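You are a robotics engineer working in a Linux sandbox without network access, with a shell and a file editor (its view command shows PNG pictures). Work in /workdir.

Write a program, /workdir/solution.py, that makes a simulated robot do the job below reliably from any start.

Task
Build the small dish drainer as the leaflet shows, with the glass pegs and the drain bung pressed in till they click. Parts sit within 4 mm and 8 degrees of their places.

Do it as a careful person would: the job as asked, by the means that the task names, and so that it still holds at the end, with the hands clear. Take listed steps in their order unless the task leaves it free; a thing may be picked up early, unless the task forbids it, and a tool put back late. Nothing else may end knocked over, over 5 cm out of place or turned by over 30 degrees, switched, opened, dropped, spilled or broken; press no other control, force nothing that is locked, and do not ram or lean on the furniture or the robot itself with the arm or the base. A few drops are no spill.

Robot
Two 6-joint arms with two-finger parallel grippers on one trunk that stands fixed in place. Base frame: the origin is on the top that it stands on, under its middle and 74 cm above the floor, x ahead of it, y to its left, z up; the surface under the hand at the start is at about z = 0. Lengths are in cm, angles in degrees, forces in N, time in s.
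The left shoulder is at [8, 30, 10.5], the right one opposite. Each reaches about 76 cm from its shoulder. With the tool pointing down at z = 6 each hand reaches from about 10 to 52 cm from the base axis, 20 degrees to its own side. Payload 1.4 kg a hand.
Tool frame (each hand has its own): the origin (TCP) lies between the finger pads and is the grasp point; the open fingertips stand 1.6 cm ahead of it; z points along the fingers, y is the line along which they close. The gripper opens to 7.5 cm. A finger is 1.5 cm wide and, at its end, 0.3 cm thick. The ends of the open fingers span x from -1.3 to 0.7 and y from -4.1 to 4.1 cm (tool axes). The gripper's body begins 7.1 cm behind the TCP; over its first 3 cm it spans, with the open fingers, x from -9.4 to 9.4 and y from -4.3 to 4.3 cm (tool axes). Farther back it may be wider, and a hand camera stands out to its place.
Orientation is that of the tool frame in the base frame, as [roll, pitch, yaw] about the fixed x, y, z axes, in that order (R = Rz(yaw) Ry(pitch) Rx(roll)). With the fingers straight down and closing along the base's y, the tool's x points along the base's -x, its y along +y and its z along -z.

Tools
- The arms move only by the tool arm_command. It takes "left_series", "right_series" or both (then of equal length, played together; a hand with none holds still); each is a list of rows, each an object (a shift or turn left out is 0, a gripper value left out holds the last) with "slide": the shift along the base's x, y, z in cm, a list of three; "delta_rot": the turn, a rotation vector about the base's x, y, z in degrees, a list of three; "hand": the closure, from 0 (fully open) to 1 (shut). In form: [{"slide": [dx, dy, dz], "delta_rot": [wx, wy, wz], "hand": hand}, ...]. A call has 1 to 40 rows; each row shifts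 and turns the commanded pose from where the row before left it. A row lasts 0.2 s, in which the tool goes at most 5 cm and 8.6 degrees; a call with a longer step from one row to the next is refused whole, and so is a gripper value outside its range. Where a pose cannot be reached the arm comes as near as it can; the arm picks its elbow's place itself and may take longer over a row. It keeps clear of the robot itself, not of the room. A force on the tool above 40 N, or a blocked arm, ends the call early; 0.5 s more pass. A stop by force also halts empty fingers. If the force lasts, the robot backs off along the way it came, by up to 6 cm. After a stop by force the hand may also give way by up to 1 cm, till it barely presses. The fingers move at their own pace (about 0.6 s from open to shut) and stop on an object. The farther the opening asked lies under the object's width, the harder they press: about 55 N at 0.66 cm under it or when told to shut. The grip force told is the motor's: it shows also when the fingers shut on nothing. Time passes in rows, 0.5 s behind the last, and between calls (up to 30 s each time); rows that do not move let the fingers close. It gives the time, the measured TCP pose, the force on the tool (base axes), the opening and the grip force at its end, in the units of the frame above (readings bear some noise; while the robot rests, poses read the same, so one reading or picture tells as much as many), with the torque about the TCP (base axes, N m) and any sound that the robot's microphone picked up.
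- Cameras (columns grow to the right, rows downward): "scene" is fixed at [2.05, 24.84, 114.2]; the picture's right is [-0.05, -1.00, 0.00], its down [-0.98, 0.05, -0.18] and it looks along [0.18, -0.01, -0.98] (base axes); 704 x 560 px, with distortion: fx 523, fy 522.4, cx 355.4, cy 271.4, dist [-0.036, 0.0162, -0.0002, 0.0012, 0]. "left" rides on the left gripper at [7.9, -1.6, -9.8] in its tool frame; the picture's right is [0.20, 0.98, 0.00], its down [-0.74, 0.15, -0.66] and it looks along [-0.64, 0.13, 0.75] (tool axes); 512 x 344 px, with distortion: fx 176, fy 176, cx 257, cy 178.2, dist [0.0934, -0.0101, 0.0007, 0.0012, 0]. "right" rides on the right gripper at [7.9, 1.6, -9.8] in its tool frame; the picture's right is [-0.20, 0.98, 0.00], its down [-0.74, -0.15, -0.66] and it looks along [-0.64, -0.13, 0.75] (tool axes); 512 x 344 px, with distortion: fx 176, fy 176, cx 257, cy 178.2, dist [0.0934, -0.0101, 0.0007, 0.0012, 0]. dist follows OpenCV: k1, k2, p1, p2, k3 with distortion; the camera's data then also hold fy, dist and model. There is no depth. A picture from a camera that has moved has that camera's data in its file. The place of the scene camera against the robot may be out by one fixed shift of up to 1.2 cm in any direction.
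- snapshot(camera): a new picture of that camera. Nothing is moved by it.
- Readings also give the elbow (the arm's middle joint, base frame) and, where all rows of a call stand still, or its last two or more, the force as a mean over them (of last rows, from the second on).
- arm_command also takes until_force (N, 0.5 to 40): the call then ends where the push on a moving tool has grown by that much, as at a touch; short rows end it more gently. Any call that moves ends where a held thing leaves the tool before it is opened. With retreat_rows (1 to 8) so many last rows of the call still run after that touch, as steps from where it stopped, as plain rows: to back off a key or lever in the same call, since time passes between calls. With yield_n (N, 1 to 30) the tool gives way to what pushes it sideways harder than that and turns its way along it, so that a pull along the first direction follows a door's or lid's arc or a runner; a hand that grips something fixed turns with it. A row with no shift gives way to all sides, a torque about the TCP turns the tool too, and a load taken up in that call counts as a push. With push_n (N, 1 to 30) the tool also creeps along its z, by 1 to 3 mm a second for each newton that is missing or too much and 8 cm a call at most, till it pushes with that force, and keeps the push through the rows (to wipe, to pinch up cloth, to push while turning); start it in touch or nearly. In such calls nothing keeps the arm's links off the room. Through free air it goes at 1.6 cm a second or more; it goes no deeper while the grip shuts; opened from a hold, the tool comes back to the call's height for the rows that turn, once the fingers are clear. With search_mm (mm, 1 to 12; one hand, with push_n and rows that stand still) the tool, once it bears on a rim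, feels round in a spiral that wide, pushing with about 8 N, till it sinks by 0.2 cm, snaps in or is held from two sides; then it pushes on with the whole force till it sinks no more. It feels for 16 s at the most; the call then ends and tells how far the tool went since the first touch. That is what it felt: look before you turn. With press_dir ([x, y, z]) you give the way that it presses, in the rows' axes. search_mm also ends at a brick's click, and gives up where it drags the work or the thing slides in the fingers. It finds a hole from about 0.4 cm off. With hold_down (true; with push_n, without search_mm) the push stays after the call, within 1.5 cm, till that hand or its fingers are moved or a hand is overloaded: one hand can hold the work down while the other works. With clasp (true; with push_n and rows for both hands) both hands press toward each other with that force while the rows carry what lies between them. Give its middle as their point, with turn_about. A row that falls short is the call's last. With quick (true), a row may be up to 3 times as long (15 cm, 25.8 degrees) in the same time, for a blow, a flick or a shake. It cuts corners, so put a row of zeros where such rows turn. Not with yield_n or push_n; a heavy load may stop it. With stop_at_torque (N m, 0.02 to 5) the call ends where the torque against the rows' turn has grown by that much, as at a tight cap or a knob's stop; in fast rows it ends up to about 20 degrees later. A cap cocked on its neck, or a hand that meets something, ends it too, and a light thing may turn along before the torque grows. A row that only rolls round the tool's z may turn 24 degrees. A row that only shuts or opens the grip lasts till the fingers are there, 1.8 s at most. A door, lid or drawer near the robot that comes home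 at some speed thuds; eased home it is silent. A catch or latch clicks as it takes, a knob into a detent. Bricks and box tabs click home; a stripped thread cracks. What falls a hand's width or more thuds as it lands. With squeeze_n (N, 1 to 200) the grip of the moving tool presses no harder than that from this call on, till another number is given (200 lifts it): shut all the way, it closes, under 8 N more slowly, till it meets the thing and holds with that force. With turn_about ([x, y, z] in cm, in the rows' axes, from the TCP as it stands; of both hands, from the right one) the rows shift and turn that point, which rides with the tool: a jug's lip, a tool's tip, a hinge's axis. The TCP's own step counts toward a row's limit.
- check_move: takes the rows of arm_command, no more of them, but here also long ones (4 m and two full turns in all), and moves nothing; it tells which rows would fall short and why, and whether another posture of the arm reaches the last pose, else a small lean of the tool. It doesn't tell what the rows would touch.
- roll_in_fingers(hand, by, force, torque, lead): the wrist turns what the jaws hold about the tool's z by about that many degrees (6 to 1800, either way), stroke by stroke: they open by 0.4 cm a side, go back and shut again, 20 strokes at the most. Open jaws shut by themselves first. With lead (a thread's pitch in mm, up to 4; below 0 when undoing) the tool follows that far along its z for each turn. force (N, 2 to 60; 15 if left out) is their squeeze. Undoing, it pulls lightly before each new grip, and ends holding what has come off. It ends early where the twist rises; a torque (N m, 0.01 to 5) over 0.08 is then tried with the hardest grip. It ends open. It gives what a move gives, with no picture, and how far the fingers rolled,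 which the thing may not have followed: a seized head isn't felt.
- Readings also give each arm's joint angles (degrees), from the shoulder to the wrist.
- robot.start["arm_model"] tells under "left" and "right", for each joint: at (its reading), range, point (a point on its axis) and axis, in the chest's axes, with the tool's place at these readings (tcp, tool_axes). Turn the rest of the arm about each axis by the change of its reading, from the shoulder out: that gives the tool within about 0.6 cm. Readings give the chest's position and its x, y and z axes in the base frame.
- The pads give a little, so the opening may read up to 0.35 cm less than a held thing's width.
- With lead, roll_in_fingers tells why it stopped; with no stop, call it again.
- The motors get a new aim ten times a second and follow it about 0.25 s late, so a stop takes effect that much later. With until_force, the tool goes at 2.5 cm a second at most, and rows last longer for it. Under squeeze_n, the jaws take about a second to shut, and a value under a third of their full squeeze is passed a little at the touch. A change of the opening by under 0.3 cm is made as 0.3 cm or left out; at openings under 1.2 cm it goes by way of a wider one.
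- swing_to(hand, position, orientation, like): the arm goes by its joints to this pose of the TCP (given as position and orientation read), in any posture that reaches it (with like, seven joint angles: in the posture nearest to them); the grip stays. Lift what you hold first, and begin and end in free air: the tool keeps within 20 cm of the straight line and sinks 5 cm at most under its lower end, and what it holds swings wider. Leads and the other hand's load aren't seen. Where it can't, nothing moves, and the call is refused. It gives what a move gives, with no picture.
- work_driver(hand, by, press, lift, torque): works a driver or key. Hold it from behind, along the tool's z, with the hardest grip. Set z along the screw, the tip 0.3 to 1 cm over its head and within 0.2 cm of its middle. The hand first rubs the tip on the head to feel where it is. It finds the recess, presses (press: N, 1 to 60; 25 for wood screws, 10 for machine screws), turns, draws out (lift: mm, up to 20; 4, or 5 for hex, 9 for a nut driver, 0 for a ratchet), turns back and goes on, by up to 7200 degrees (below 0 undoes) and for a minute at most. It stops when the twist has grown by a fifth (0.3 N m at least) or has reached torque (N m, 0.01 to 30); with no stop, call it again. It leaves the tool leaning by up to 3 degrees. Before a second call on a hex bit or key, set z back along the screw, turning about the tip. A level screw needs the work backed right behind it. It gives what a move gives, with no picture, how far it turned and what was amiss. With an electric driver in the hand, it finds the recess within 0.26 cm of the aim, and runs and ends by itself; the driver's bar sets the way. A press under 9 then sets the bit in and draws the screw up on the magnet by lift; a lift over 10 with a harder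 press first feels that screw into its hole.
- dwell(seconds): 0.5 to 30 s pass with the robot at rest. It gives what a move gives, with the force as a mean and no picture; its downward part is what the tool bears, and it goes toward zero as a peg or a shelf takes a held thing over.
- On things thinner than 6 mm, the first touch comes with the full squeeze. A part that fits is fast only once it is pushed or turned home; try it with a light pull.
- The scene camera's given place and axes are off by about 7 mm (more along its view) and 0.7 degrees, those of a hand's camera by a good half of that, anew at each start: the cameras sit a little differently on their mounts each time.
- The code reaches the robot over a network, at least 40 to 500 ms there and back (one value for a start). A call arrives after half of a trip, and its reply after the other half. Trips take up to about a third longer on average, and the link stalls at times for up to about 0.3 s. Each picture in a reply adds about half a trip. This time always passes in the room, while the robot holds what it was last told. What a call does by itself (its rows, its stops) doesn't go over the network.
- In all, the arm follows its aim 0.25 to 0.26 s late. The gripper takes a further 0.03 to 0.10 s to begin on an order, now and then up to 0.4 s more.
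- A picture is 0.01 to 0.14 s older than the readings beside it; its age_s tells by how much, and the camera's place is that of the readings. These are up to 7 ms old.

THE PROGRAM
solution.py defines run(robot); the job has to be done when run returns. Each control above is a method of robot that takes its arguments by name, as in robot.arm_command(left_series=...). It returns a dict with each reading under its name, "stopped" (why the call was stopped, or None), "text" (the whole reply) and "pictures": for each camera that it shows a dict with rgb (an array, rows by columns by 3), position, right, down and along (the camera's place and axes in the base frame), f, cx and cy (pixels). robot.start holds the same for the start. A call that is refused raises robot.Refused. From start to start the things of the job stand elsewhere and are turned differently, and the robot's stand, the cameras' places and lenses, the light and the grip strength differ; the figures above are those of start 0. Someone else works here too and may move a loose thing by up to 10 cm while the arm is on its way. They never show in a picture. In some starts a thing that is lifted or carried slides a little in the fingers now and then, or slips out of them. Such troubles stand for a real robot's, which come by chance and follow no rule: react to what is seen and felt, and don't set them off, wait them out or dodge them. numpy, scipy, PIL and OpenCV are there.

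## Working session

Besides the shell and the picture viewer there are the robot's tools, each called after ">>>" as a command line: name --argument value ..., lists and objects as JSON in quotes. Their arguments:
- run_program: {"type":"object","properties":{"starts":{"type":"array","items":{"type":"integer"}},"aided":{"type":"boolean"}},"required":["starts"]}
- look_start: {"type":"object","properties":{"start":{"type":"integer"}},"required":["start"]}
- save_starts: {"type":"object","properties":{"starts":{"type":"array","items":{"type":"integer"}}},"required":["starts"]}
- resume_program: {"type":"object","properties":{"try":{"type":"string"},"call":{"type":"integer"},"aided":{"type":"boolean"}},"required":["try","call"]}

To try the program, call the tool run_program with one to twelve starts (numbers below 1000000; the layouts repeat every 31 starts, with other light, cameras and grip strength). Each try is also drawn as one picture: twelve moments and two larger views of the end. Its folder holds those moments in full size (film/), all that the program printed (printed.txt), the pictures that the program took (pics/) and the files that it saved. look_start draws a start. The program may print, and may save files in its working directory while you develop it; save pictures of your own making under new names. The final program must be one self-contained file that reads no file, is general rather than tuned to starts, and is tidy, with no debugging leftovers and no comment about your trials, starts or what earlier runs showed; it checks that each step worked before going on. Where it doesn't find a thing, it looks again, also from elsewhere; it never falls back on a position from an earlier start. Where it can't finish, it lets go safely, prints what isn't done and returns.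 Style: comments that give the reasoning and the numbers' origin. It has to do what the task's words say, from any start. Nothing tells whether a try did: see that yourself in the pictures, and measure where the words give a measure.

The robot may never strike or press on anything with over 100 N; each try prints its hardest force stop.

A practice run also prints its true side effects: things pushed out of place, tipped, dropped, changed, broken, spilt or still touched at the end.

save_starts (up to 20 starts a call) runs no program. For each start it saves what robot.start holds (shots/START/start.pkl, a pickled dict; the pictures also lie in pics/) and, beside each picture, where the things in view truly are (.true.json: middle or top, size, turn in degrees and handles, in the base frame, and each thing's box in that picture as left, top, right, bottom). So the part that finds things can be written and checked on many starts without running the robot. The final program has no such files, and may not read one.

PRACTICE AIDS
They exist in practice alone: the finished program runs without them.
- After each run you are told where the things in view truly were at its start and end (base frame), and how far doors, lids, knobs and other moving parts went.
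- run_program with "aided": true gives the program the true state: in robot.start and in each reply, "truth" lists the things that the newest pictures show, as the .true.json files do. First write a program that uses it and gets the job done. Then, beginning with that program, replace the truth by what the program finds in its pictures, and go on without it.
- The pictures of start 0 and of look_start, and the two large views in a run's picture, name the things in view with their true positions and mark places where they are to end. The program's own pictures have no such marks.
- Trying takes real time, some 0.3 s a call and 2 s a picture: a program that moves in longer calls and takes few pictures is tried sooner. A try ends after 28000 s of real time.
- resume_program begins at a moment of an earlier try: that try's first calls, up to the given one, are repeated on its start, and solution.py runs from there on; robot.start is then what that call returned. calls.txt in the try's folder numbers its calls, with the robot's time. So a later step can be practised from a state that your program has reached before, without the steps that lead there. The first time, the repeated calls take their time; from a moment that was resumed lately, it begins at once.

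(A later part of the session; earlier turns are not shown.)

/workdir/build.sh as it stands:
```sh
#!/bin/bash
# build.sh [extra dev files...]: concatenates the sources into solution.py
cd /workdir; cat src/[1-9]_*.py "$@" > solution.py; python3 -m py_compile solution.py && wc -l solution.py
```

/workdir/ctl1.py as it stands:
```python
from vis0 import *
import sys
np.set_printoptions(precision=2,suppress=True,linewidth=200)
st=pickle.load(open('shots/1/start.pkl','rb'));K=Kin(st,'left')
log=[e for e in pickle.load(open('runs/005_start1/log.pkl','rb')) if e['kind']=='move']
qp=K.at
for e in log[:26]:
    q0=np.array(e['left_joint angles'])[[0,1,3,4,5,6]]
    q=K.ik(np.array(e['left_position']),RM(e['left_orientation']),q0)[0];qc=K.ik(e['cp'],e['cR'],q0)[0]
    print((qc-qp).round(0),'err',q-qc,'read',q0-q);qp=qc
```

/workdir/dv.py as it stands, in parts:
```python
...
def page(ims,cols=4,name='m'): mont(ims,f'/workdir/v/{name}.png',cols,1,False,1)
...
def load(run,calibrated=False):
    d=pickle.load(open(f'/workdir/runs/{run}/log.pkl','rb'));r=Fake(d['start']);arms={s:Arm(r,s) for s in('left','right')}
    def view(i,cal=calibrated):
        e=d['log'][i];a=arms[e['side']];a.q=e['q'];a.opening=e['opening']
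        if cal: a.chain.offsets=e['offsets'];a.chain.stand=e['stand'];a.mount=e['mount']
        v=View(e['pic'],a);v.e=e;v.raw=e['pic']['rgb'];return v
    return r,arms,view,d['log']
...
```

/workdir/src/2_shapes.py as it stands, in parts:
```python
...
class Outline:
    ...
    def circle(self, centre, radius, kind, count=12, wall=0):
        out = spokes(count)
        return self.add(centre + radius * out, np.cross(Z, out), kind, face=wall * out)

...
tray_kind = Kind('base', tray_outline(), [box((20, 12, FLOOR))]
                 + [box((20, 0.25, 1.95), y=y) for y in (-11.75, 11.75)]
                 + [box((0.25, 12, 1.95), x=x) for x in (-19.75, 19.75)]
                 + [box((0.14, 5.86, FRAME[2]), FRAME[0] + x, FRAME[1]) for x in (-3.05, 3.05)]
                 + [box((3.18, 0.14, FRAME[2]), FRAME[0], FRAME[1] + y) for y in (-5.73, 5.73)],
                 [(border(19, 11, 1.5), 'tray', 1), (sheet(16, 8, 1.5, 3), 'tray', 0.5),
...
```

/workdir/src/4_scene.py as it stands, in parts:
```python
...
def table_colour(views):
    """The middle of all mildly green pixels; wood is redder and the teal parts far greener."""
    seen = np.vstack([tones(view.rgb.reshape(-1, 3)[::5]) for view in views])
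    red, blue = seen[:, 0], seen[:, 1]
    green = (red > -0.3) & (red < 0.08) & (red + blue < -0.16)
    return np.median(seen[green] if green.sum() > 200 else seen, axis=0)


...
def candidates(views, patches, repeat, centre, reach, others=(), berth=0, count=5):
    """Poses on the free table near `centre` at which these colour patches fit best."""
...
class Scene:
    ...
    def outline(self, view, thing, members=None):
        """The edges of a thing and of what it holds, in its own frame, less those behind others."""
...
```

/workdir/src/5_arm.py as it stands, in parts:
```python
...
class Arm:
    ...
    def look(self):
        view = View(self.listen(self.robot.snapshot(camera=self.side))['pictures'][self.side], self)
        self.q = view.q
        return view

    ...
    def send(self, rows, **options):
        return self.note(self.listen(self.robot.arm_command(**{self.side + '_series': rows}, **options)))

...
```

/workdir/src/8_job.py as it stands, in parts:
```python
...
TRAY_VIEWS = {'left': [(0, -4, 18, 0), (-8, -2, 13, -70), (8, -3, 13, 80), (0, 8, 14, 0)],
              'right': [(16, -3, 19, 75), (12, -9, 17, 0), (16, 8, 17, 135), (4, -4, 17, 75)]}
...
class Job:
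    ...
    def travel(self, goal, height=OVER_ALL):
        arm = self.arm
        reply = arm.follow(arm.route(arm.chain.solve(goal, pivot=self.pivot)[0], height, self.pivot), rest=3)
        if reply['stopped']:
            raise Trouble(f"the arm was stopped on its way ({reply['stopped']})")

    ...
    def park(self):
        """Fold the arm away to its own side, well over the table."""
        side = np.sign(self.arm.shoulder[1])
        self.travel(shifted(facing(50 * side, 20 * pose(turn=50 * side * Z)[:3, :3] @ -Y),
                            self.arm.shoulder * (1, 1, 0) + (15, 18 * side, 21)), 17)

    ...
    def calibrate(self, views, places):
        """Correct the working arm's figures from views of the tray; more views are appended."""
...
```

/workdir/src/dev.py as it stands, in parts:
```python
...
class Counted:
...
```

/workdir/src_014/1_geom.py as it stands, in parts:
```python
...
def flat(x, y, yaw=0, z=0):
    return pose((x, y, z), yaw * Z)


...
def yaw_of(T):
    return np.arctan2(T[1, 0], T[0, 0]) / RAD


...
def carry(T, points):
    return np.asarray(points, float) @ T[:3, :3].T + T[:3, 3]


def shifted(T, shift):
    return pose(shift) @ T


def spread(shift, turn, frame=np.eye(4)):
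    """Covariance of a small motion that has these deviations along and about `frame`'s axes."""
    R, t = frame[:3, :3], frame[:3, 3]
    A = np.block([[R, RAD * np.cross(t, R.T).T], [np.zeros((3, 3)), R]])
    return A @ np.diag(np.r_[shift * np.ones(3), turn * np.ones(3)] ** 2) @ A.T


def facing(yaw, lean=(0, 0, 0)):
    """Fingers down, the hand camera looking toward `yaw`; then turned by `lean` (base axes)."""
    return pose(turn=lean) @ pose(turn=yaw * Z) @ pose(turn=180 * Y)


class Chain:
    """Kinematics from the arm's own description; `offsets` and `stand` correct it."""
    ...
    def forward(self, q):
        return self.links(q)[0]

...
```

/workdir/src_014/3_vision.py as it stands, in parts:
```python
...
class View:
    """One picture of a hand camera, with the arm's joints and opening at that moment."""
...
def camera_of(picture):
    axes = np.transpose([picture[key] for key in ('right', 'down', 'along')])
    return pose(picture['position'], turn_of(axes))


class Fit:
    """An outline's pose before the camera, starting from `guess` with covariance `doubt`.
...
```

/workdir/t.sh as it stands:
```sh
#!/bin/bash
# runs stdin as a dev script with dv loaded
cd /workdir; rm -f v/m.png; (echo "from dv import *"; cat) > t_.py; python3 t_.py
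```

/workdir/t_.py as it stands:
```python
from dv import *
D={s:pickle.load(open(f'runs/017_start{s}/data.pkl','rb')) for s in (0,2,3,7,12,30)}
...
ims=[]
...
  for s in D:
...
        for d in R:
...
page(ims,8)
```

```bash
cd /workdir && ./t.sh <<'E'
import matplotlib
E
cd /workdir && ./t.sh <<'E'
D={s:pickle.load(open(f'runs/017_start{s}/data.pkl','rb')) for s in (0,2,3,7,12,30)}
E0={'rail':1.5,'hoop':1.7,'cup':1.2,'divider':7.55,'peg':1.3}
ims=[]
for kind in E0:
  for s in D:
    for p in sorted({d['part'] for d in D[s] if d['kind']==kind}):
        R=[d for d in D[s] if d['kind']==kind and not d['free'] and d['part']==p]
        if len(R)<3: continue
        im=np.full((200,200,3),255,np.uint8)
        for r in (40,80): cv2.circle(im,(100,100),r,(200,200,200),1)
        for d in R:
            dz=E0[kind]-d['post'][2];ok=dz>.5
            c=(0,160,0) if ok else (0,0,255) if dz>-.15 else (255,0,0)
            x,y=(100+400*d['pre'][:2]*(1,-1)).astype(int);cv2.circle(im,(int(x),int(y)),4,c,-1)
        cv2.putText(im,f"{kind} s{s} p{p} {np.degrees(np.arccos(-R[0]['axis'][2])):.0f}",(2,12),0,.45,(0,0,0),1);ims.append(im)
page(ims,8)
E
```

```text
Traceback (most recent call last):
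  File "/workdir/t_.py", line 2, in <module>
    import matplotlib
ModuleNotFoundError: No module named 'matplotlib'
```

View /workdir/v/m.png

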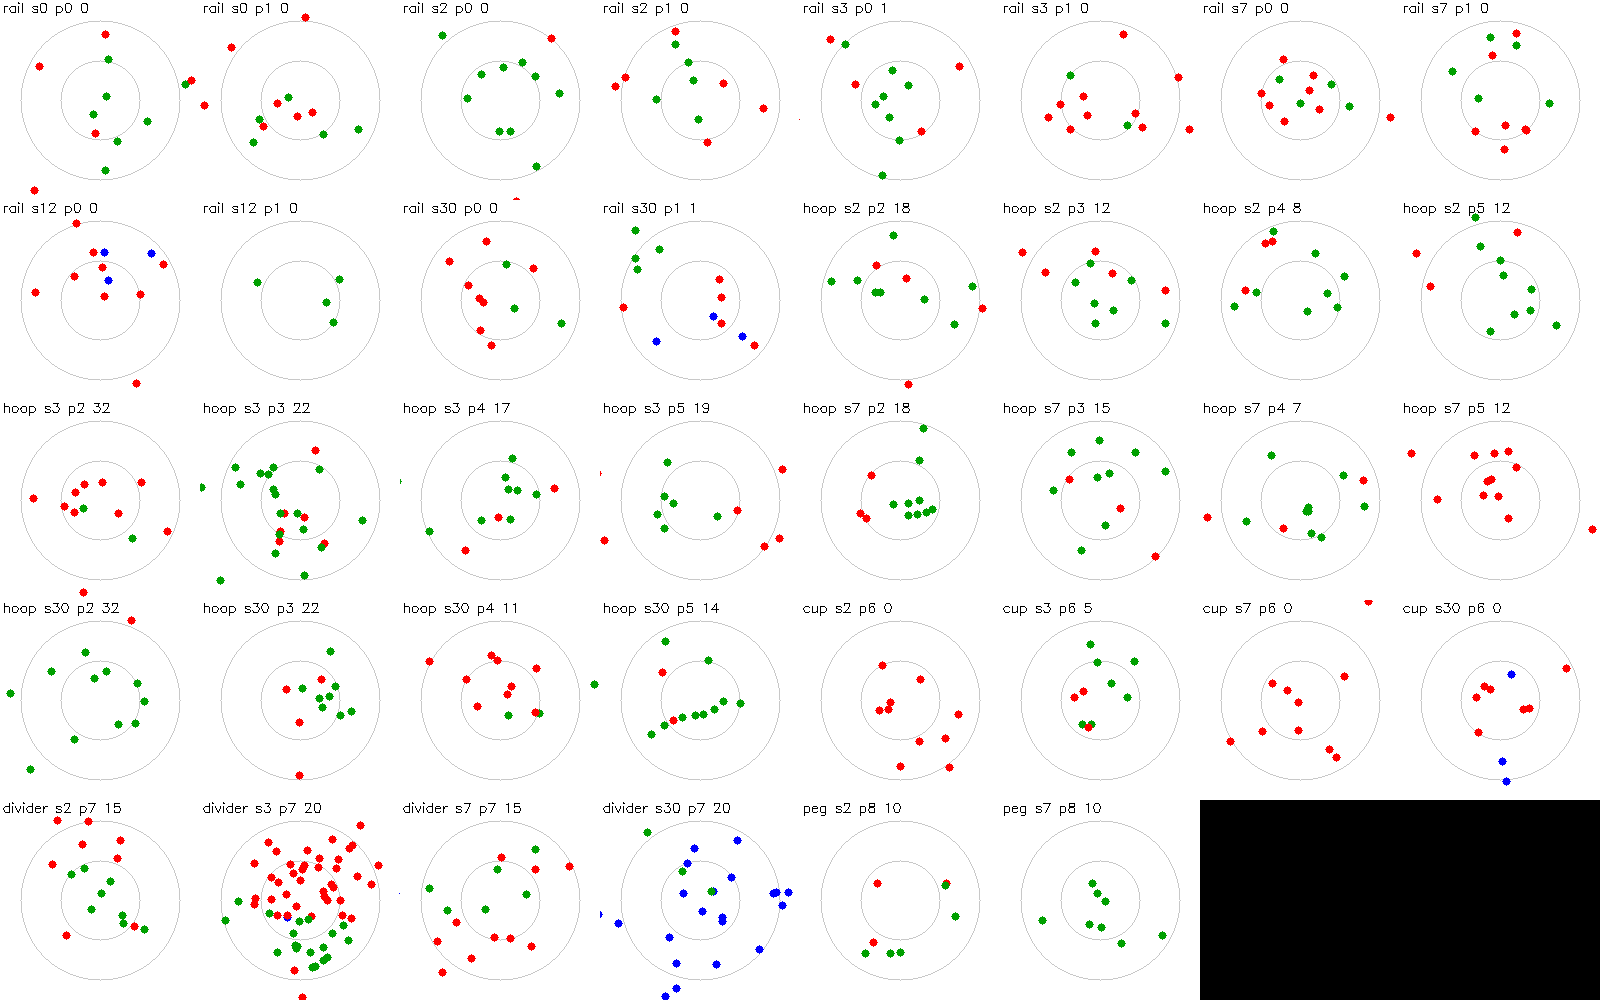

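```bash
cd /workdir && ls -la ex*.py ctl1.py; cat ex4.py | head -70; head -30 runs/017_start2/calls.txt | cut -c1-300
```

```text
-rw-r--r-- 1 agent agent  486 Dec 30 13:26 ctl1.py
-rw-r--r-- 1 agent agent  778 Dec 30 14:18 ex1.py
-rw-r--r-- 1 agent agent 1056 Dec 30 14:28 ex2.py
-rw-r--r-- 1 agent agent 1945 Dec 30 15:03 ex3.py
-rw-r--r-- 1 agent agent 1416 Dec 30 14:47 ex4.py
-rw-r--r-- 1 agent agent 4979 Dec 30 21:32 ex5.py
def rows_via(arm,qs,step=2.5):
    poses=[arm.told.forward(q) for q in [arm.q,*qs]];rows=[]
    for a,b in zip(poses,poses[1:]):
        rows.append({'slide':list(b[:3,3]-a[:3,3]),'delta_rot':list(turn_of(b[:3,:3]@a[:3,:3].T))})
    return rows
def run(robot):
    robot=Counted(robot);j=Job(robot);arm=j.left;rng=np.random.default_rng(0);P=np.array([0,0,8.])
    for place,yaw,lean in (((31,16,14),0,10),((35,35,6),90,0),((20,40,13),40,10)):
        G=shifted(facing(yaw)@pose(turn=-lean*Y),place)
        for mode in (0,1,2,0,1,2):
            g=shifted(G,rng.normal(0,.3,3));q=arm.chain.solve(g,arm.q)[0]
            arm.follow([arm.chain.solve(shifted(G,2*Z),arm.q)[0]],rest=3)
            err=lambda g:np.r_[carry(arm.pose,P)-carry(g,P),turn_of(arm.pose[:3,:3]@g[:3,:3].T)[2]]*10
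            o=[]
            for k in range(4):
                up=lambda h:arm.chain.solve(shifted(g,h*Z),q)[0]
                if mode==0: arm.follow([q],step=.7)
                else:
                    d=up(.8)-q;s=np.where(d<0,-1,1);d=s*np.maximum(abs(d),[1,1,1,1.5,1.5,1.5])
                    qs=[q+d,q+d,q+d/2,q] if mode==1 else [q+d,q+d,q+.75*d,q+d/2,q+d/4,q]
                    arm.send(rows_via(arm,qs)+[{}]*2)
                o.append(err(g)[[0,1,2]].round(1))
            for k in range(3):
                arm.send([{'slide':[0,0,-.15]}]*2+[{}]*2);o.append(err(g)[[0,1,2]].round(1))
            say(place,mode,*o)
1 4.8 s arm_command
2 4.9 s snapshot
3 8.5 s arm_command
4 8.6 s snapshot
5 10.8 s arm_command
6 10.9 s snapshot
7 15.0 s arm_command
8 15.1 s snapshot
9 22.2 s arm_command
10 22.2 s snapshot
11 26.8 s arm_command
12 26.9 s snapshot
13 30.6 s arm_command
14 30.7 s snapshot
15 34.4 s arm_command
16 34.5 s snapshot
17 39.2 s arm_command
18 39.3 s snapshot
19 42.0 s arm_command
20 42.1 s snapshot
21 44.9 s arm_command
22 44.9 s snapshot
23 55.0 s arm_command
24 61.6 s arm_command
25 62.8 s arm_command
26 64.6 s arm_command
27 66.3 s arm_command
28 68.1 s arm_command
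29 69.9 s arm_command
30 71.7 s arm_command
```

```bash
cd /workdir && ./t.sh <<'E'
D={s:pickle.load(open(f'runs/017_start{s}/data.pkl','rb')) for s in (0,2,3)}
for d in D[2]:
    if d['kind']=='K': print(d['lean'],d['d'],d['told'][:3,3],d['q'],d['force'],d['torque'])
E
```

```text
(0, 0, 0) 0 [30.36 36.23  3.63] [-12.51   6.94 117.53  53.83  90.44  -9.01] [-0.5 -0.1  0.4] [0.   0.01 0.03]
(0, 0, 0) -0.4 [30.35 36.33  3.25] [-12.73   7.19 118.16  52.85  90.42  -9.12] [-0.5 -0.4  0.9] [-0.03  0.03  0.01]
(0, 0, 0) -0.4 [30.3  36.31  2.87] [-12.7    7.49 118.76  52.05  90.43  -9.1 ] [ 0.1 -0.8  0.2] [0.01 0.03 0.05]
(0, 0, 0) -0.4 [30.4  36.36  2.46] [-12.76   8.08 119.1   51.13  90.43  -9.15] [-0.4 -0.1  0.8] [0.02 0.01 0.01]
(0, 0, 0) -0.4 [30.36 36.38  2.33] [-12.8    8.21 119.28  50.9   90.45  -9.2 ] [ 2.5 -1.4 17.2] [0.   0.11 0.02]
(0, 0, 0) -0.4 [30.14 36.3   2.15] [-12.73   8.08 119.91  50.6   90.48  -9.13] [ 3.6  1.2 25.9] [-0.05  0.15  0.02]
(0, -25, 0) 0 [29.2  36.72  4.  ] [-18.44 -17.26 139.64  33.09  83.16 -13.57] [ 0.5 -1.6  1.8] [0.   0.03 0.05]
(0, -25, 0) -0.4 [29.19 36.7   3.61] [-18.44 -17.04 140.46  31.96  83.1  -13.64] [ 0.6 -1.2  1.4] [-0.01  0.04  0.04]
(0, -25, 0) -0.4 [29.29 36.75  3.21] [-18.49 -16.48 141.07  30.68  83.09 -13.59] [-0.4 -0.4  0.8] [-0.01  0.01  0.05]
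(0, -25, 0) -0.4 [29.25 36.73  2.9 ] [-18.44 -16.1  141.51  30.06  83.12 -13.66] [-1.5  0.   7.1] [0.   0.08 0.04]
(0, -25, 0) -0.4 [29.19 36.63  2.68] [-18.27 -16.18 142.14  29.42  83.12 -13.58] [-4.9 -1.8 20.4] [-0.03  0.16  0.04]
(0, -25, 0) -0.4 [29.   36.6   2.39] [-18.35 -16.07 142.69  29.07  83.1  -13.6 ] [-10.5  -1.9  33.7] [0.03 0.16 0.  ]
(25, 0, 0) 0 [30.03 35.22  3.16] [  2.77   7.2  121.81  50.94 114.11   5.77] [0.2 0.  0.6] [-0.03  0.07 -0.04]
(25, 0, 0) -0.4 [30.09 35.26  2.85] [  2.67   7.65 122.07  50.22 114.11   5.77] [-0.7 -0.1  1. ] [-0.04  0.03  0.  ]
(25, 0, 0) -0.4 [30.09 35.31  2.48] [  2.57   7.93 122.68  49.2  114.12   5.67] [-0.5  0.4  2. ] [-0.07  0.04 -0.01]
(25, 0, 0) -0.4 [29.92 35.29  2.21] [  2.79   8.18 123.21  48.8  114.39   5.81] [-1.2 -1.4  4.9] [-0.05 -0.02 -0.03]
(25, 0, 0) -0.4 [29.9  35.33  2.13] [  3.08   8.37 123.4   48.58 114.98   5.82] [ 1.5 -4.3 13.4] [-0.02 -0.02 -0.05]
(25, 0, 0) -0.4 [29.86 35.42  2.06] [  2.94   8.54 123.45  48.51 115.06   5.68] [ 0.5 -9.6 23.7] [-0.04 -0.14 -0.04]
(-20, -15, 0) 0 [29.46 37.57  3.67] [-37.54   4.93 125.    49.24  66.73  25.13] [-0.6  0.   1.1] [-0.04  0.06 -0.02]
(-20, -15, 0) -0.4 [29.54 37.63  3.2 ] [-37.57   5.53 125.53  47.99  66.68  25.12] [0.  0.6 1.6] [ 0.03  0.02 -0.04]
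(-20, -15, 0) -0.4 [29.56 37.61  2.75] [-37.48   6.13 126.02  47.    66.73  25.2 ] [-0.6 -0.3  1.5] [-0.02  0.08 -0.01]
(-20, -15, 0) -0.4 [29.54 37.56  2.52] [-37.46   6.46 126.3   46.56  66.65  25.22] [-0.7  1.2  4.6] [0.04 0.04 0.02]
(-20, -15, 0) -0.4 [29.53 37.48  2.44] [-37.85   6.74 126.57  46.32  65.78  25.14] [-2.3  6.  14.2] [0.08 0.   0.02]
(-20, -15, 0) -0.4 [29.51 37.44  2.36] [-38.01   7.02 126.64  46.27  65.44  25.11] [-7.1  9.2 24.2] [ 0.2  -0.06  0.1 ]
```

```bash
cd /workdir && cat > ex6.py <<'E'

def run(robot):
    robot = Counted(robot)
    job = Job(robot); left, right = job.arms
    job.arm = right; job.park(); job.arm = arm = left; tray = job.tray
    views = [left.look()]
    job.travel(shifted(facing(0), (21, 24, 19)))
    views.append(left.look())
    left.table = table_colour(views)
    tray.local = next(candidates(views, tray_kind.patches, 180, np.array([28, 22, 0]), 25, []))
    if yaw_of(tray.local) > 0: tray.local = tray.local @ flat(0, 0, 180)
    job.calibrate(views, TRAY_VIEWS['left'])
    D = []
    def rec(mode, r):
        s = robot.snapshot(camera='left'); pic = s['pictures']['left']; v = View(pic, arm)
        g = inv(v.camera) @ tray.pose
        f = Fit(v, tray_kind.outline.rows, g, spread(.3, .6, inv(g)))
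        D.append(dict(mode=mode, pos=r['left_position'], ori=r['left_orientation'], j=r['left_joint angles'], cam=camera_of(pic), vis=inv(f.pose), share=f.share, snap={k: x for k, x in s.items() if k != 'pictures'}, qcam=v.q))
    job.travel(shifted(facing(0), carry(tray.pose, (6, -4, 8))), 10)
    for k in range(12):
        rec('cycle', arm.send([{'slide': [0, 0, .5]}] * 2 + [{}] + [{'slide': [0, 0, -.25]}] * 4 + [{}] * 2))
    for k in range(3):
        rec('still', arm.send([{}] * 2))
    for k in range(10):
        rec('down', arm.send([{'slide': [0, 0, -.1]}] * 2 + [{}] * 2))
    for k in range(10):
        rec('x', arm.send([{'slide': [0.05, 0, 0]}] + [{}] * 2))
    for k in range(10):
        rec('-x', arm.send([{'slide': [-0.05, 0, 0]}] + [{}] * 2))
    for k in range(8):
        rec('y', arm.send([{'slide': [0, 0.05, 0]}] + [{}] * 2))
    for k in range(8):
        rec('-y', arm.send([{'slide': [0, -0.05, 0]}] + [{}] * 2))
    pickle.dump(dict(D=D, tray=tray.pose, told_mount=arm.told_mount, mount=arm.mount), open('data.pkl', 'wb'))
E
./build.sh src/dev.py ex6.py
```

```text
1467 solution.py
```

>>> run_program --starts '[2]' --aided true

```text
start 2: the program ran to its end; ended at 126 s after 135 calls; force stops 0; side effects: none; picture: runs/018_start2/film.png
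truly, at the start (base frame, cm): drainer base middle [25.9, 31.5, 1.2], turned -91.0 degrees; drainer rail middle [41.9, 51.9, 0.9], turned -90.0 degrees; drainer rail middle [41.7, 19.3, 0.9], turned -91.0 degrees; plate hoop middle [8.6, 62.4, 5.1], turned 3.0 degrees; plate hoop middle [12.0, 62.5, 5.1], turned 3.0 degrees; plate hoop middle [15.4, 62.7, 5.1], turned 3.0 degrees; plate hoop middle [18.8, 62.8, 5.1], turned 3.0 degrees; plate hoop middle [22.2, 63.0, 5.1], turned 3.0 degrees; plate hoop middle [25.6, 63.1, 5.1], turned 3.0 degrees; plate hoop middle [29.0, 63.3, 5.1], turned 3.0 degrees; cutlery cup middle [18.0, 5.0, 4.3], turned -91.0 degrees; cup divider middle [27.0, -7.7, 5.7], turned -74.0 degrees; glass peg middle [31.1, 5.7, 5.6], turned -92.0 degrees; glass peg middle [36.7, 5.5, 5.6], turned -92.0 degrees; glass peg middle [30.9, 0.1, 5.6], turned -92.0 degrees; glass peg middle [36.5, -0.1, 5.6], turned -92.0 degrees
truly, at the end (base frame, cm): drainer base middle [25.9, 31.5, 1.2], turned -91.0 degrees; drainer rail middle [41.9, 51.9, 0.9], turned -90.0 degrees; drainer rail middle [41.7, 19.3, 0.9], turned -91.0 degrees; plate hoop middle [8.6, 62.4, 5.1], turned 3.0 degrees; plate hoop middle [12.0, 62.5, 5.1], turned 3.0 degrees; plate hoop middle [15.4, 62.7, 5.1], turned 3.0 degrees; plate hoop middle [18.8, 62.8, 5.1], turned 3.0 degrees; plate hoop middle [22.2, 63.0, 5.1], turned 3.0 degrees; plate hoop middle [29.0, 63.3, 5.1], turned 3.0 degrees; cutlery cup middle [18.0, 5.0, 4.3], turned -91.0 degrees; cup divider middle [27.0, -7.7, 5.7], turned -74.0 degrees; glass peg middle [31.1, 5.7, 5.6], turned -92.0 degrees; glass peg middle [36.7, 5.5, 5.6], turned -92.0 degrees; glass peg middle [30.9, 0.1, 5.6], turned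 -92.0 degrees; glass peg middle [36.5, -0.1, 5.6], turned -92.0 degrees; drain bung middle [11.0, -3.7, 1.3], turned -68.0 degrees
```

```bash
cd /workdir && ./t.sh <<'E'
d=pickle.load(open('runs/018_start2/data.pkl','rb'));D=d['D']
print(D[0]['snap'])
r,arms,view,L=load('017_start2');arm=arms['left']
P=np.array([0,0,9.])
def row(e):
    cam=e['cam']@inv(d['told_mount']);vis=d['tray']@e['vis']@inv(d['mount']);J=arm.told.forward(np.array(e['j'])[Chain.JOINTS])
    return np.r_[e['pos'],cam[:3,3],J[:3,3],carry(vis,P)]
r0=np.mean([row(e) for e in D[:12]],0)
for e in D:
    x=(row(e)-r0)*10
    with np.printoptions(precision=1,formatter={'float':'{:5.1f}'.format}): print('%5s'%e['mode'],'read',x[:3],'cam',x[3:6],'jnt',x[6:9],'vis',x[9:],np.array(e['j'])[Chain.JOINTS])
E
```

```text
{'stopped': None, 'text': 'taken', 'taken': '', 'truth': [{'name': 'drainer base', 'centre': [25.9, 31.5, 1.2], 'size': [40.0, 24.0, 2.3], 'yaw': -91.0, 'tilt': 0, 'foot_top_z': [0.0, 2.3]}, {'name': 'drainer rail', 'centre': [41.9, 51.9, 0.9], 'size': [27.4, 2.2, 1.8], 'yaw': -90.0, 'tilt': 0, 'foot_top_z': [0.0, 1.8]}, {'name': 'drainer rail', 'centre': [41.7, 19.3, 0.9], 'size': [27.4, 2.2, 1.8], 'yaw': -91.0, 'tilt': 0, 'foot_top_z': [0.0, 1.8]}, {'name': 'plate hoop', 'centre': [8.6, 62.4, 5.1], 'size': [0.6, 9.8, 9.4], 'yaw': 3.0, 'tilt': 0, 'foot_top_z': [0.4, 9.8]}, {'name': 'plate hoop', 'centre': [12.0, 62.5, 5.1], 'size': [0.6, 9.8, 9.4], 'yaw': 3.0, 'tilt': 0, 'foot_top_z': [0.4, 9.8]}, {'name': 'plate hoop', 'centre': [15.4, 62.7, 5.1], 'size': [0.6, 9.8, 9.4], 'yaw': 3.0, 'tilt': 0, 'foot_top_z': [0.4, 9.8]}, {'name': 'plate hoop', 'centre': [18.8, 62.8, 5.1], 'size': [0.6, 9.8, 9.4], 'yaw': 3.0, 'tilt': 0, 'foot_top_z': [0.4, 9.8]}, {'name': 'plate hoop', 'centre': [22.2, 63.0, 5.1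], 'size': [0.6, 9.8, 9.4], 'yaw': 3.0, 'tilt': 0, 'foot_top_z': [0.4, 9.8]}, {'name': 'plate hoop', 'centre': [25.6, 63.1, 5.1], 'size': [0.6, 9.8, 9.4], 'yaw': 3.0, 'tilt': 0, 'foot_top_z': [0.4, 9.8]}, {'name': 'plate hoop', 'centre': [29.0, 63.3, 5.1], 'size': [0.6, 9.8, 9.4], 'yaw': 3.0, 'tilt': 0, 'foot_top_z': [0.4, 9.8]}, {'name': 'cutlery cup', 'centre': [18.0, 5.0, 4.3], 'size': [5.6, 11.0, 8.5], 'yaw': -91.0, 'tilt': 0, 'foot_top_z': [0.0, 8.5]}, {'name': 'cup divider', 'centre': [27.0, -7.7, 5.7], 'size': [4.9, 0.4, 10.5], 'yaw': -74.0, 'tilt': 0, 'foot_top_z': [0.4, 10.9]}, {'name': 'glass peg', 'centre': [31.1, 5.7, 5.6], 'size': [1.6, 1.6, 10.6], 'yaw': -92.0, 'tilt': 0, 'foot_top_z': [0.3, 10.9]}, {'name': 'glass peg', 'centre': [36.7, 5.5, 5.6], 'size': [1.6, 1.6, 10.6], 'yaw': -92.0, 'tilt': 0, 'foot_top_z': [0.3, 10.9]}, {'name': 'glass peg', 'centre': [30.9, 0.1, 5.6], 'size': [1.6, 1.6, 10.6], 'yaw': -92.0, 'tilt': 0, 'foot_top_z': [0.3, 10.9]}, {'name': 'glass peg', 'centre': [36.5, -0.1, 5.6], 'size': [1.6, 1.6, 10.6], 'yaw': -92.0, 'tilt': 0, 'foot_top_z': [0.3, 10.9]}]}
cycle read [ -0.5  -0.5   0.5] cam [ -0.7  -0.5   0.3] jnt [ -0.6  -0.4   0.4] vis [ -0.6   0.2   0.4] [ 12.5 -15.0 127.3  66.0  90.3  14.6]
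cycle read [  0.8   0.3   0.8] cam [  0.7   0.5   0.8] jnt [  1.0   0.5   0.9] vis [  0.8  -0.0   0.8] [ 12.1 -14.9 127.1  65.9  90.3  14.5]
cycle read [ -0.9  -0.4   1.2] cam [ -1.0  -0.4   1.2] jnt [ -1.4  -0.3   1.0] vis [ -1.2   0.4   1.0] [ 12.5 -15.0 127.2  66.3  90.3  14.6]
cycle read [ -0.0   0.5   0.2] cam [  0.1   0.4   0.2] jnt [  0.0   0.3   0.4] vis [ -0.2  -0.2   0.2] [ 12.2 -15.0 127.3  65.9  90.3  14.6]
cycle read [  0.1  -0.5  -0.5] cam [ -0.0  -0.3  -0.5] jnt [  0.2  -0.4  -0.4] vis [  0.1  -0.2  -0.5] [ 12.4 -14.9 127.4  65.7  90.3  14.7]
cycle read [  0.6  -0.5  -0.9] cam [  0.5  -0.3  -0.7] jnt [  0.5  -0.5  -1.0] vis [  0.3  -0.2  -0.8] [ 12.4 -14.7 127.4  65.6  90.3  14.7]
cycle read [ -0.3   0.3  -0.5] cam [ -0.2   0.3  -0.7] jnt [ -0.1   0.3  -0.8] vis [ -0.2  -0.1  -0.6] [ 12.2 -14.9 127.5  65.7  90.3  14.6]
cycle read [ -0.3  -0.1  -0.3] cam [ -0.2  -0.0  -0.5] jnt [ -0.3  -0.3  -0.5] vis [ -0.2  -0.1  -0.5] [ 12.4 -15.0 127.5  65.7  90.3  14.7]
cycle read [  0.5   0.0   0.6] cam [  0.5   0.2   0.7] jnt [  0.5   0.2   0.5] vis [  0.6  -0.1   0.7] [ 12.2 -14.9 127.2  65.9  90.3  14.6]
cycle read [ -0.3   0.5  -0.4] cam [ -0.1   0.3  -0.5] jnt [ -0.5   0.4  -0.4] vis [ -0.3   0.1  -0.4] [ 12.2 -15.0 127.5  65.8  90.3  14.6]
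cycle read [  0.3   0.7   0.3] cam [  0.3   0.6   0.1] jnt [  0.6   0.8   0.3] vis [  0.4   0.3   0.2] [ 12.0 -15.0 127.3  65.8  90.3  14.6]
cycle read [  0.1  -0.5  -0.5] cam [  0.2  -0.8  -0.4] jnt [  0.1  -0.7  -0.4] vis [  0.4  -0.1  -0.5] [ 12.5 -14.9 127.4  65.7  90.3  14.7]
still read [ -0.0  -0.5  -0.6] cam [  0.1  -0.8  -0.4] jnt [  0.1  -0.7  -0.4] vis [  0.3  -0.0  -0.4] [ 12.5 -14.9 127.4  65.7  90.3  14.7]
still read [ -0.0  -0.5  -0.6] cam [  0.1  -0.8  -0.5] jnt [  0.1  -0.7  -0.4] vis [  0.3  -0.1  -0.5] [ 12.5 -14.9 127.4  65.7  90.3  14.7]
still read [ -0.1  -0.5  -0.7] cam [  0.1  -0.8  -0.5] jnt [  0.1  -0.7  -0.4] vis [  0.2  -0.1  -0.7] [ 12.5 -14.9 127.4  65.7  90.3  14.7]
 down read [  0.1  -0.3  -1.7] cam [ -0.0  -0.1  -1.7] jnt [ -0.0  -0.4  -1.7] vis [  0.1  -0.0  -1.5] [ 12.4 -14.9 127.7  65.4  90.3  14.7]
 down read [  0.2   0.2  -3.4] cam [  0.2   0.1  -3.4] jnt [  0.3   0.2  -3.6] vis [ -0.0   0.0  -3.5] [ 12.2 -14.7 128.0  65.0  90.3  14.7]
 down read [  0.4   0.3  -5.5] cam [  0.7   0.2  -5.3] jnt [  0.4   0.2  -5.4] vis [  0.3  -0.0  -5.4] [ 12.2 -14.7 128.4  64.5  90.3  14.7]
 down read [ -0.0  -0.6  -7.5] cam [ -0.2  -0.4  -7.3] jnt [ -0.2  -0.3  -7.5] vis [  0.1  -0.1  -7.4] [ 12.4 -14.7 128.9  64.0  90.3  14.7]
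 down read [ -0.1  -0.3  -9.5] cam [  0.1  -0.2  -9.5] jnt [  0.4  -0.1  -9.5] vis [  0.2  -0.1  -9.5] [ 12.3 -14.5 129.2  63.5  90.3  14.7]
 down read [  0.8  -0.3 -11.4] cam [  0.6  -0.5 -11.3] jnt [  0.3  -0.4 -11.3] vis [  0.6  -0.2 -11.3] [ 12.4 -14.3 129.5  63.1  90.3  14.7]
 down read [  0.6  -0.3 -13.2] cam [  0.8  -0.2 -13.0] jnt [  0.9  -0.3 -13.0] vis [  0.9  -0.2 -13.1] [ 12.3 -14.2 129.8  62.6  90.3  14.7]
 down read [ -0.6   0.0 -16.3] cam [ -0.4   0.1 -16.2] jnt [ -0.6   0.1 -16.1] vis [ -0.7   0.1 -16.2] [ 12.3 -14.3 130.6  62.0  90.3  14.7]
 down read [  0.2  -0.6 -17.3] cam [  0.3  -0.4 -17.3] jnt [  0.4  -0.4 -17.2] vis [  0.4  -0.1 -17.1] [ 12.4 -14.1 130.7  61.6  90.3  14.7]
 down read [  0.5  -0.2 -19.4] cam [  0.6  -0.3 -19.2] jnt [  0.6  -0.5 -19.5] vis [  0.8  -0.2 -19.3] [ 12.4 -13.9 131.1  61.0  90.3  14.7]
    x read [  0.5  -0.2 -19.5] cam [  0.4  -0.3 -19.3] jnt [  0.6  -0.5 -19.5] vis [  0.6  -0.1 -19.4] [ 12.4 -13.9 131.1  61.0  90.3  14.7]
    x read [  0.4  -0.2 -19.6] cam [  0.4  -0.3 -19.3] jnt [  0.6  -0.5 -19.5] vis [  0.5  -0.1 -19.4] [ 12.4 -13.9 131.1  61.0  90.3  14.7]
    x read [  0.7  -0.5 -19.9] cam [  0.5  -0.6 -20.0] jnt [  0.9  -0.6 -20.1] vis [  0.5  -0.1 -20.1] [ 12.4 -13.7 131.1  60.9  90.3  14.7]
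    x read [  1.2   0.3 -19.9] cam [  1.0  -0.0 -19.9] jnt [  1.1   0.0 -20.1] vis [  0.6  -0.1 -20.1] [ 12.2 -13.7 131.1  60.9  90.3  14.7]
    x read [  2.4  -0.1 -20.5] cam [  2.4  -0.1 -20.4] jnt [  2.1  -0.2 -20.7] vis [  1.9  -0.3 -20.6] [ 12.2 -13.2 130.9  60.8  90.3  14.7]
    x read [  2.5  -0.2 -20.5] cam [  2.5  -0.2 -20.4] jnt [  2.1  -0.2 -20.7] vis [  2.0  -0.3 -20.4] [ 12.2 -13.2 130.9  60.8  90.3  14.7]
    x read [  2.6  -0.2 -20.4] cam [  2.7  -0.2 -20.3] jnt [  2.6  -0.3 -20.4] vis [  2.2  -0.3 -20.5] [ 12.2 -13.2 130.8  60.8  90.3  14.7]
    x read [  3.5  -0.2 -21.3] cam [  3.4  -0.2 -21.2] jnt [  3.8  -0.3 -21.1] vis [  2.8  -0.5 -21.1] [ 12.1 -13.0 130.8  60.5  90.3  14.7]
    x read [  3.6  -0.2 -21.2] cam [  3.4  -0.2 -21.1] jnt [  3.8  -0.3 -21.1] vis [  2.9  -0.5 -21.0] [ 12.1 -13.0 130.8  60.5  90.3  14.7]
    x read [  3.8   0.3 -21.2] cam [  3.8   0.3 -20.8] jnt [  4.0   0.4 -21.1] vis [  3.2  -0.0 -21.0] [ 11.9 -13.0 130.8  60.5  90.3  14.6]
   -x read [  3.9   0.3 -21.1] cam [  3.9   0.3 -20.8] jnt [  4.0   0.7 -21.1] vis [  3.3   0.0 -21.0] [ 11.9 -13.0 130.8  60.5  90.4  14.6]
   -x read [  3.9   0.2 -21.0] cam [  3.9   0.2 -20.7] jnt [  3.5   0.4 -21.0] vis [  3.4   0.1 -21.0] [ 12.0 -13.0 130.8  60.6  90.4  14.7]
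   -x read [  3.7  -0.4 -21.0] cam [  3.6  -0.5 -20.9] jnt [  3.4  -0.5 -20.8] vis [  3.4   0.0 -20.9] [ 12.2 -13.1 130.8  60.6  90.3  14.7]
   -x read [  3.2   0.2 -21.5] cam [  3.1   0.3 -21.3] jnt [  3.5   0.4 -21.2] vis [  2.6   0.2 -21.4] [ 12.0 -13.1 130.9  60.5  90.4  14.7]
   -x read [  3.0  -0.4 -21.4] cam [  2.8  -0.2 -21.1] jnt [  3.4  -0.5 -20.9] vis [  2.6   0.1 -21.3] [ 12.2 -13.2 130.9  60.5  90.3  14.7]
   -x read [  3.1   0.1 -21.1] cam [  2.9   0.4 -20.9] jnt [  2.7   0.3 -21.0] vis [  2.9   0.2 -21.1] [ 12.1 -13.3 131.0  60.6  90.4  14.7]
   -x read [  2.7  -0.1 -20.6] cam [  2.7  -0.0 -20.7] jnt [  2.7   0.2 -20.7] vis [  2.9   0.2 -21.0] [ 12.1 -13.4 131.0  60.6  90.4  14.7]
   -x read [  2.6  -0.1 -20.6] cam [  2.7  -0.0 -20.7] jnt [  2.7   0.2 -20.7] vis [  2.7   0.2 -21.0] [ 12.1 -13.4 131.0  60.6  90.4  14.7]
   -x read [  1.9   0.2 -20.7] cam [  2.1   0.5 -20.7] jnt [  1.9   0.4 -20.9] vis [  2.2   0.3 -21.0] [ 12.1 -13.6 131.2  60.6  90.4  14.7]
   -x read [  1.8   0.0 -20.8] cam [  2.0   0.3 -20.9] jnt [  1.8   0.2 -20.9] vis [  2.3   0.3 -21.1] [ 12.2 -13.6 131.2  60.6  90.4  14.7]
    y read [  1.7  -0.1 -20.8] cam [  1.9   0.2 -20.9] jnt [  1.8   0.2 -20.9] vis [  2.0   0.3 -21.1] [ 12.2 -13.6 131.2  60.6  90.4  14.7]
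    y read [  1.7  -0.1 -20.8] cam [  1.9   0.2 -20.9] jnt [  1.8   0.2 -20.9] vis [  2.0   0.3 -21.1] [ 12.2 -13.6 131.2  60.6  90.4  14.7]
    y read [  1.9   0.7 -20.4] cam [  2.1   1.0 -20.4] jnt [  2.2   1.0 -20.4] vis [  2.4   0.3 -20.8] [ 11.9 -13.8 131.2  60.6  90.4  14.6]
    y read [  2.3   1.3 -20.2] cam [  2.1   1.5 -20.3] jnt [  2.3   1.6 -20.4] vis [  2.5   0.9 -20.6] [ 11.7 -13.8 131.2  60.6  90.4  14.6]
    y read [  2.2   1.2 -20.2] cam [  2.1   1.5 -20.3] jnt [  2.3   1.6 -20.4] vis [  2.6   0.9 -20.6] [ 11.7 -13.8 131.2  60.6  90.4  14.6]
    y read [  2.4   1.7 -20.3] cam [  2.2   2.0 -20.4] jnt [  2.4   1.9 -20.4] vis [  2.6   1.3 -20.7] [ 11.6 -13.8 131.2  60.6  90.4  14.6]
    y read [  2.2   3.0 -20.5] cam [  1.9   3.3 -20.4] jnt [  2.2   3.1 -20.5] vis [  2.5   2.4 -20.7] [ 11.3 -13.9 131.3  60.6  90.4  14.3]
    y read [  2.1   3.1 -20.6] cam [  1.8   3.3 -20.5] jnt [  2.2   3.3 -20.5] vis [  2.3   2.5 -20.7] [ 11.2 -13.9 131.3  60.6  90.4  14.3]
   -y read [  1.9   3.0 -20.7] cam [  1.5   3.3 -20.5] jnt [  1.7   3.2 -20.6] vis [  2.2   2.6 -20.9] [ 11.3 -14.0 131.4  60.6  90.4  14.3]
   -y read [  1.8   2.5 -20.7] cam [  1.8   2.8 -20.6] jnt [  1.6   2.9 -20.9] vis [  2.1   2.6 -20.9] [ 11.4 -13.9 131.4  60.6  90.4  14.3]
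   -y read [  1.6   2.3 -20.8] cam [  1.6   2.5 -20.6] jnt [  1.5   2.6 -20.9] vis [  2.0   2.6 -20.9] [ 11.5 -13.9 131.4  60.6  90.4  14.3]
   -y read [  1.3   1.4 -20.6] cam [  1.2   1.7 -20.7] jnt [  1.3   1.8 -20.9] vis [  2.0   2.0 -20.8] [ 11.8 -13.9 131.4  60.6  90.4  14.3]
   -y read [  1.3   1.4 -20.7] cam [  1.2   1.7 -20.7] jnt [  1.4   1.7 -20.6] vis [  1.9   2.0 -20.9] [ 11.8 -14.0 131.4  60.6  90.4  14.3]
   -y read [  1.3   1.0 -20.8] cam [  1.2   1.2 -20.9] jnt [  1.1   1.1 -20.9] vis [  1.7   1.6 -21.0] [ 12.0 -13.9 131.4  60.6  90.4  14.4]
   -y read [  1.4   1.0 -20.8] cam [  1.3   1.2 -20.9] jnt [  1.1   1.1 -20.9] vis [  1.8   1.6 -20.9] [ 12.0 -13.9 131.4  60.6  90.4  14.4]
   -y read [  1.0  -0.1 -20.8] cam [  1.0   0.0 -21.0] jnt [  0.9   0.3 -20.9] vis [  1.5   0.6 -21.0] [ 12.3 -13.9 131.4  60.6  90.4  14.4]
```

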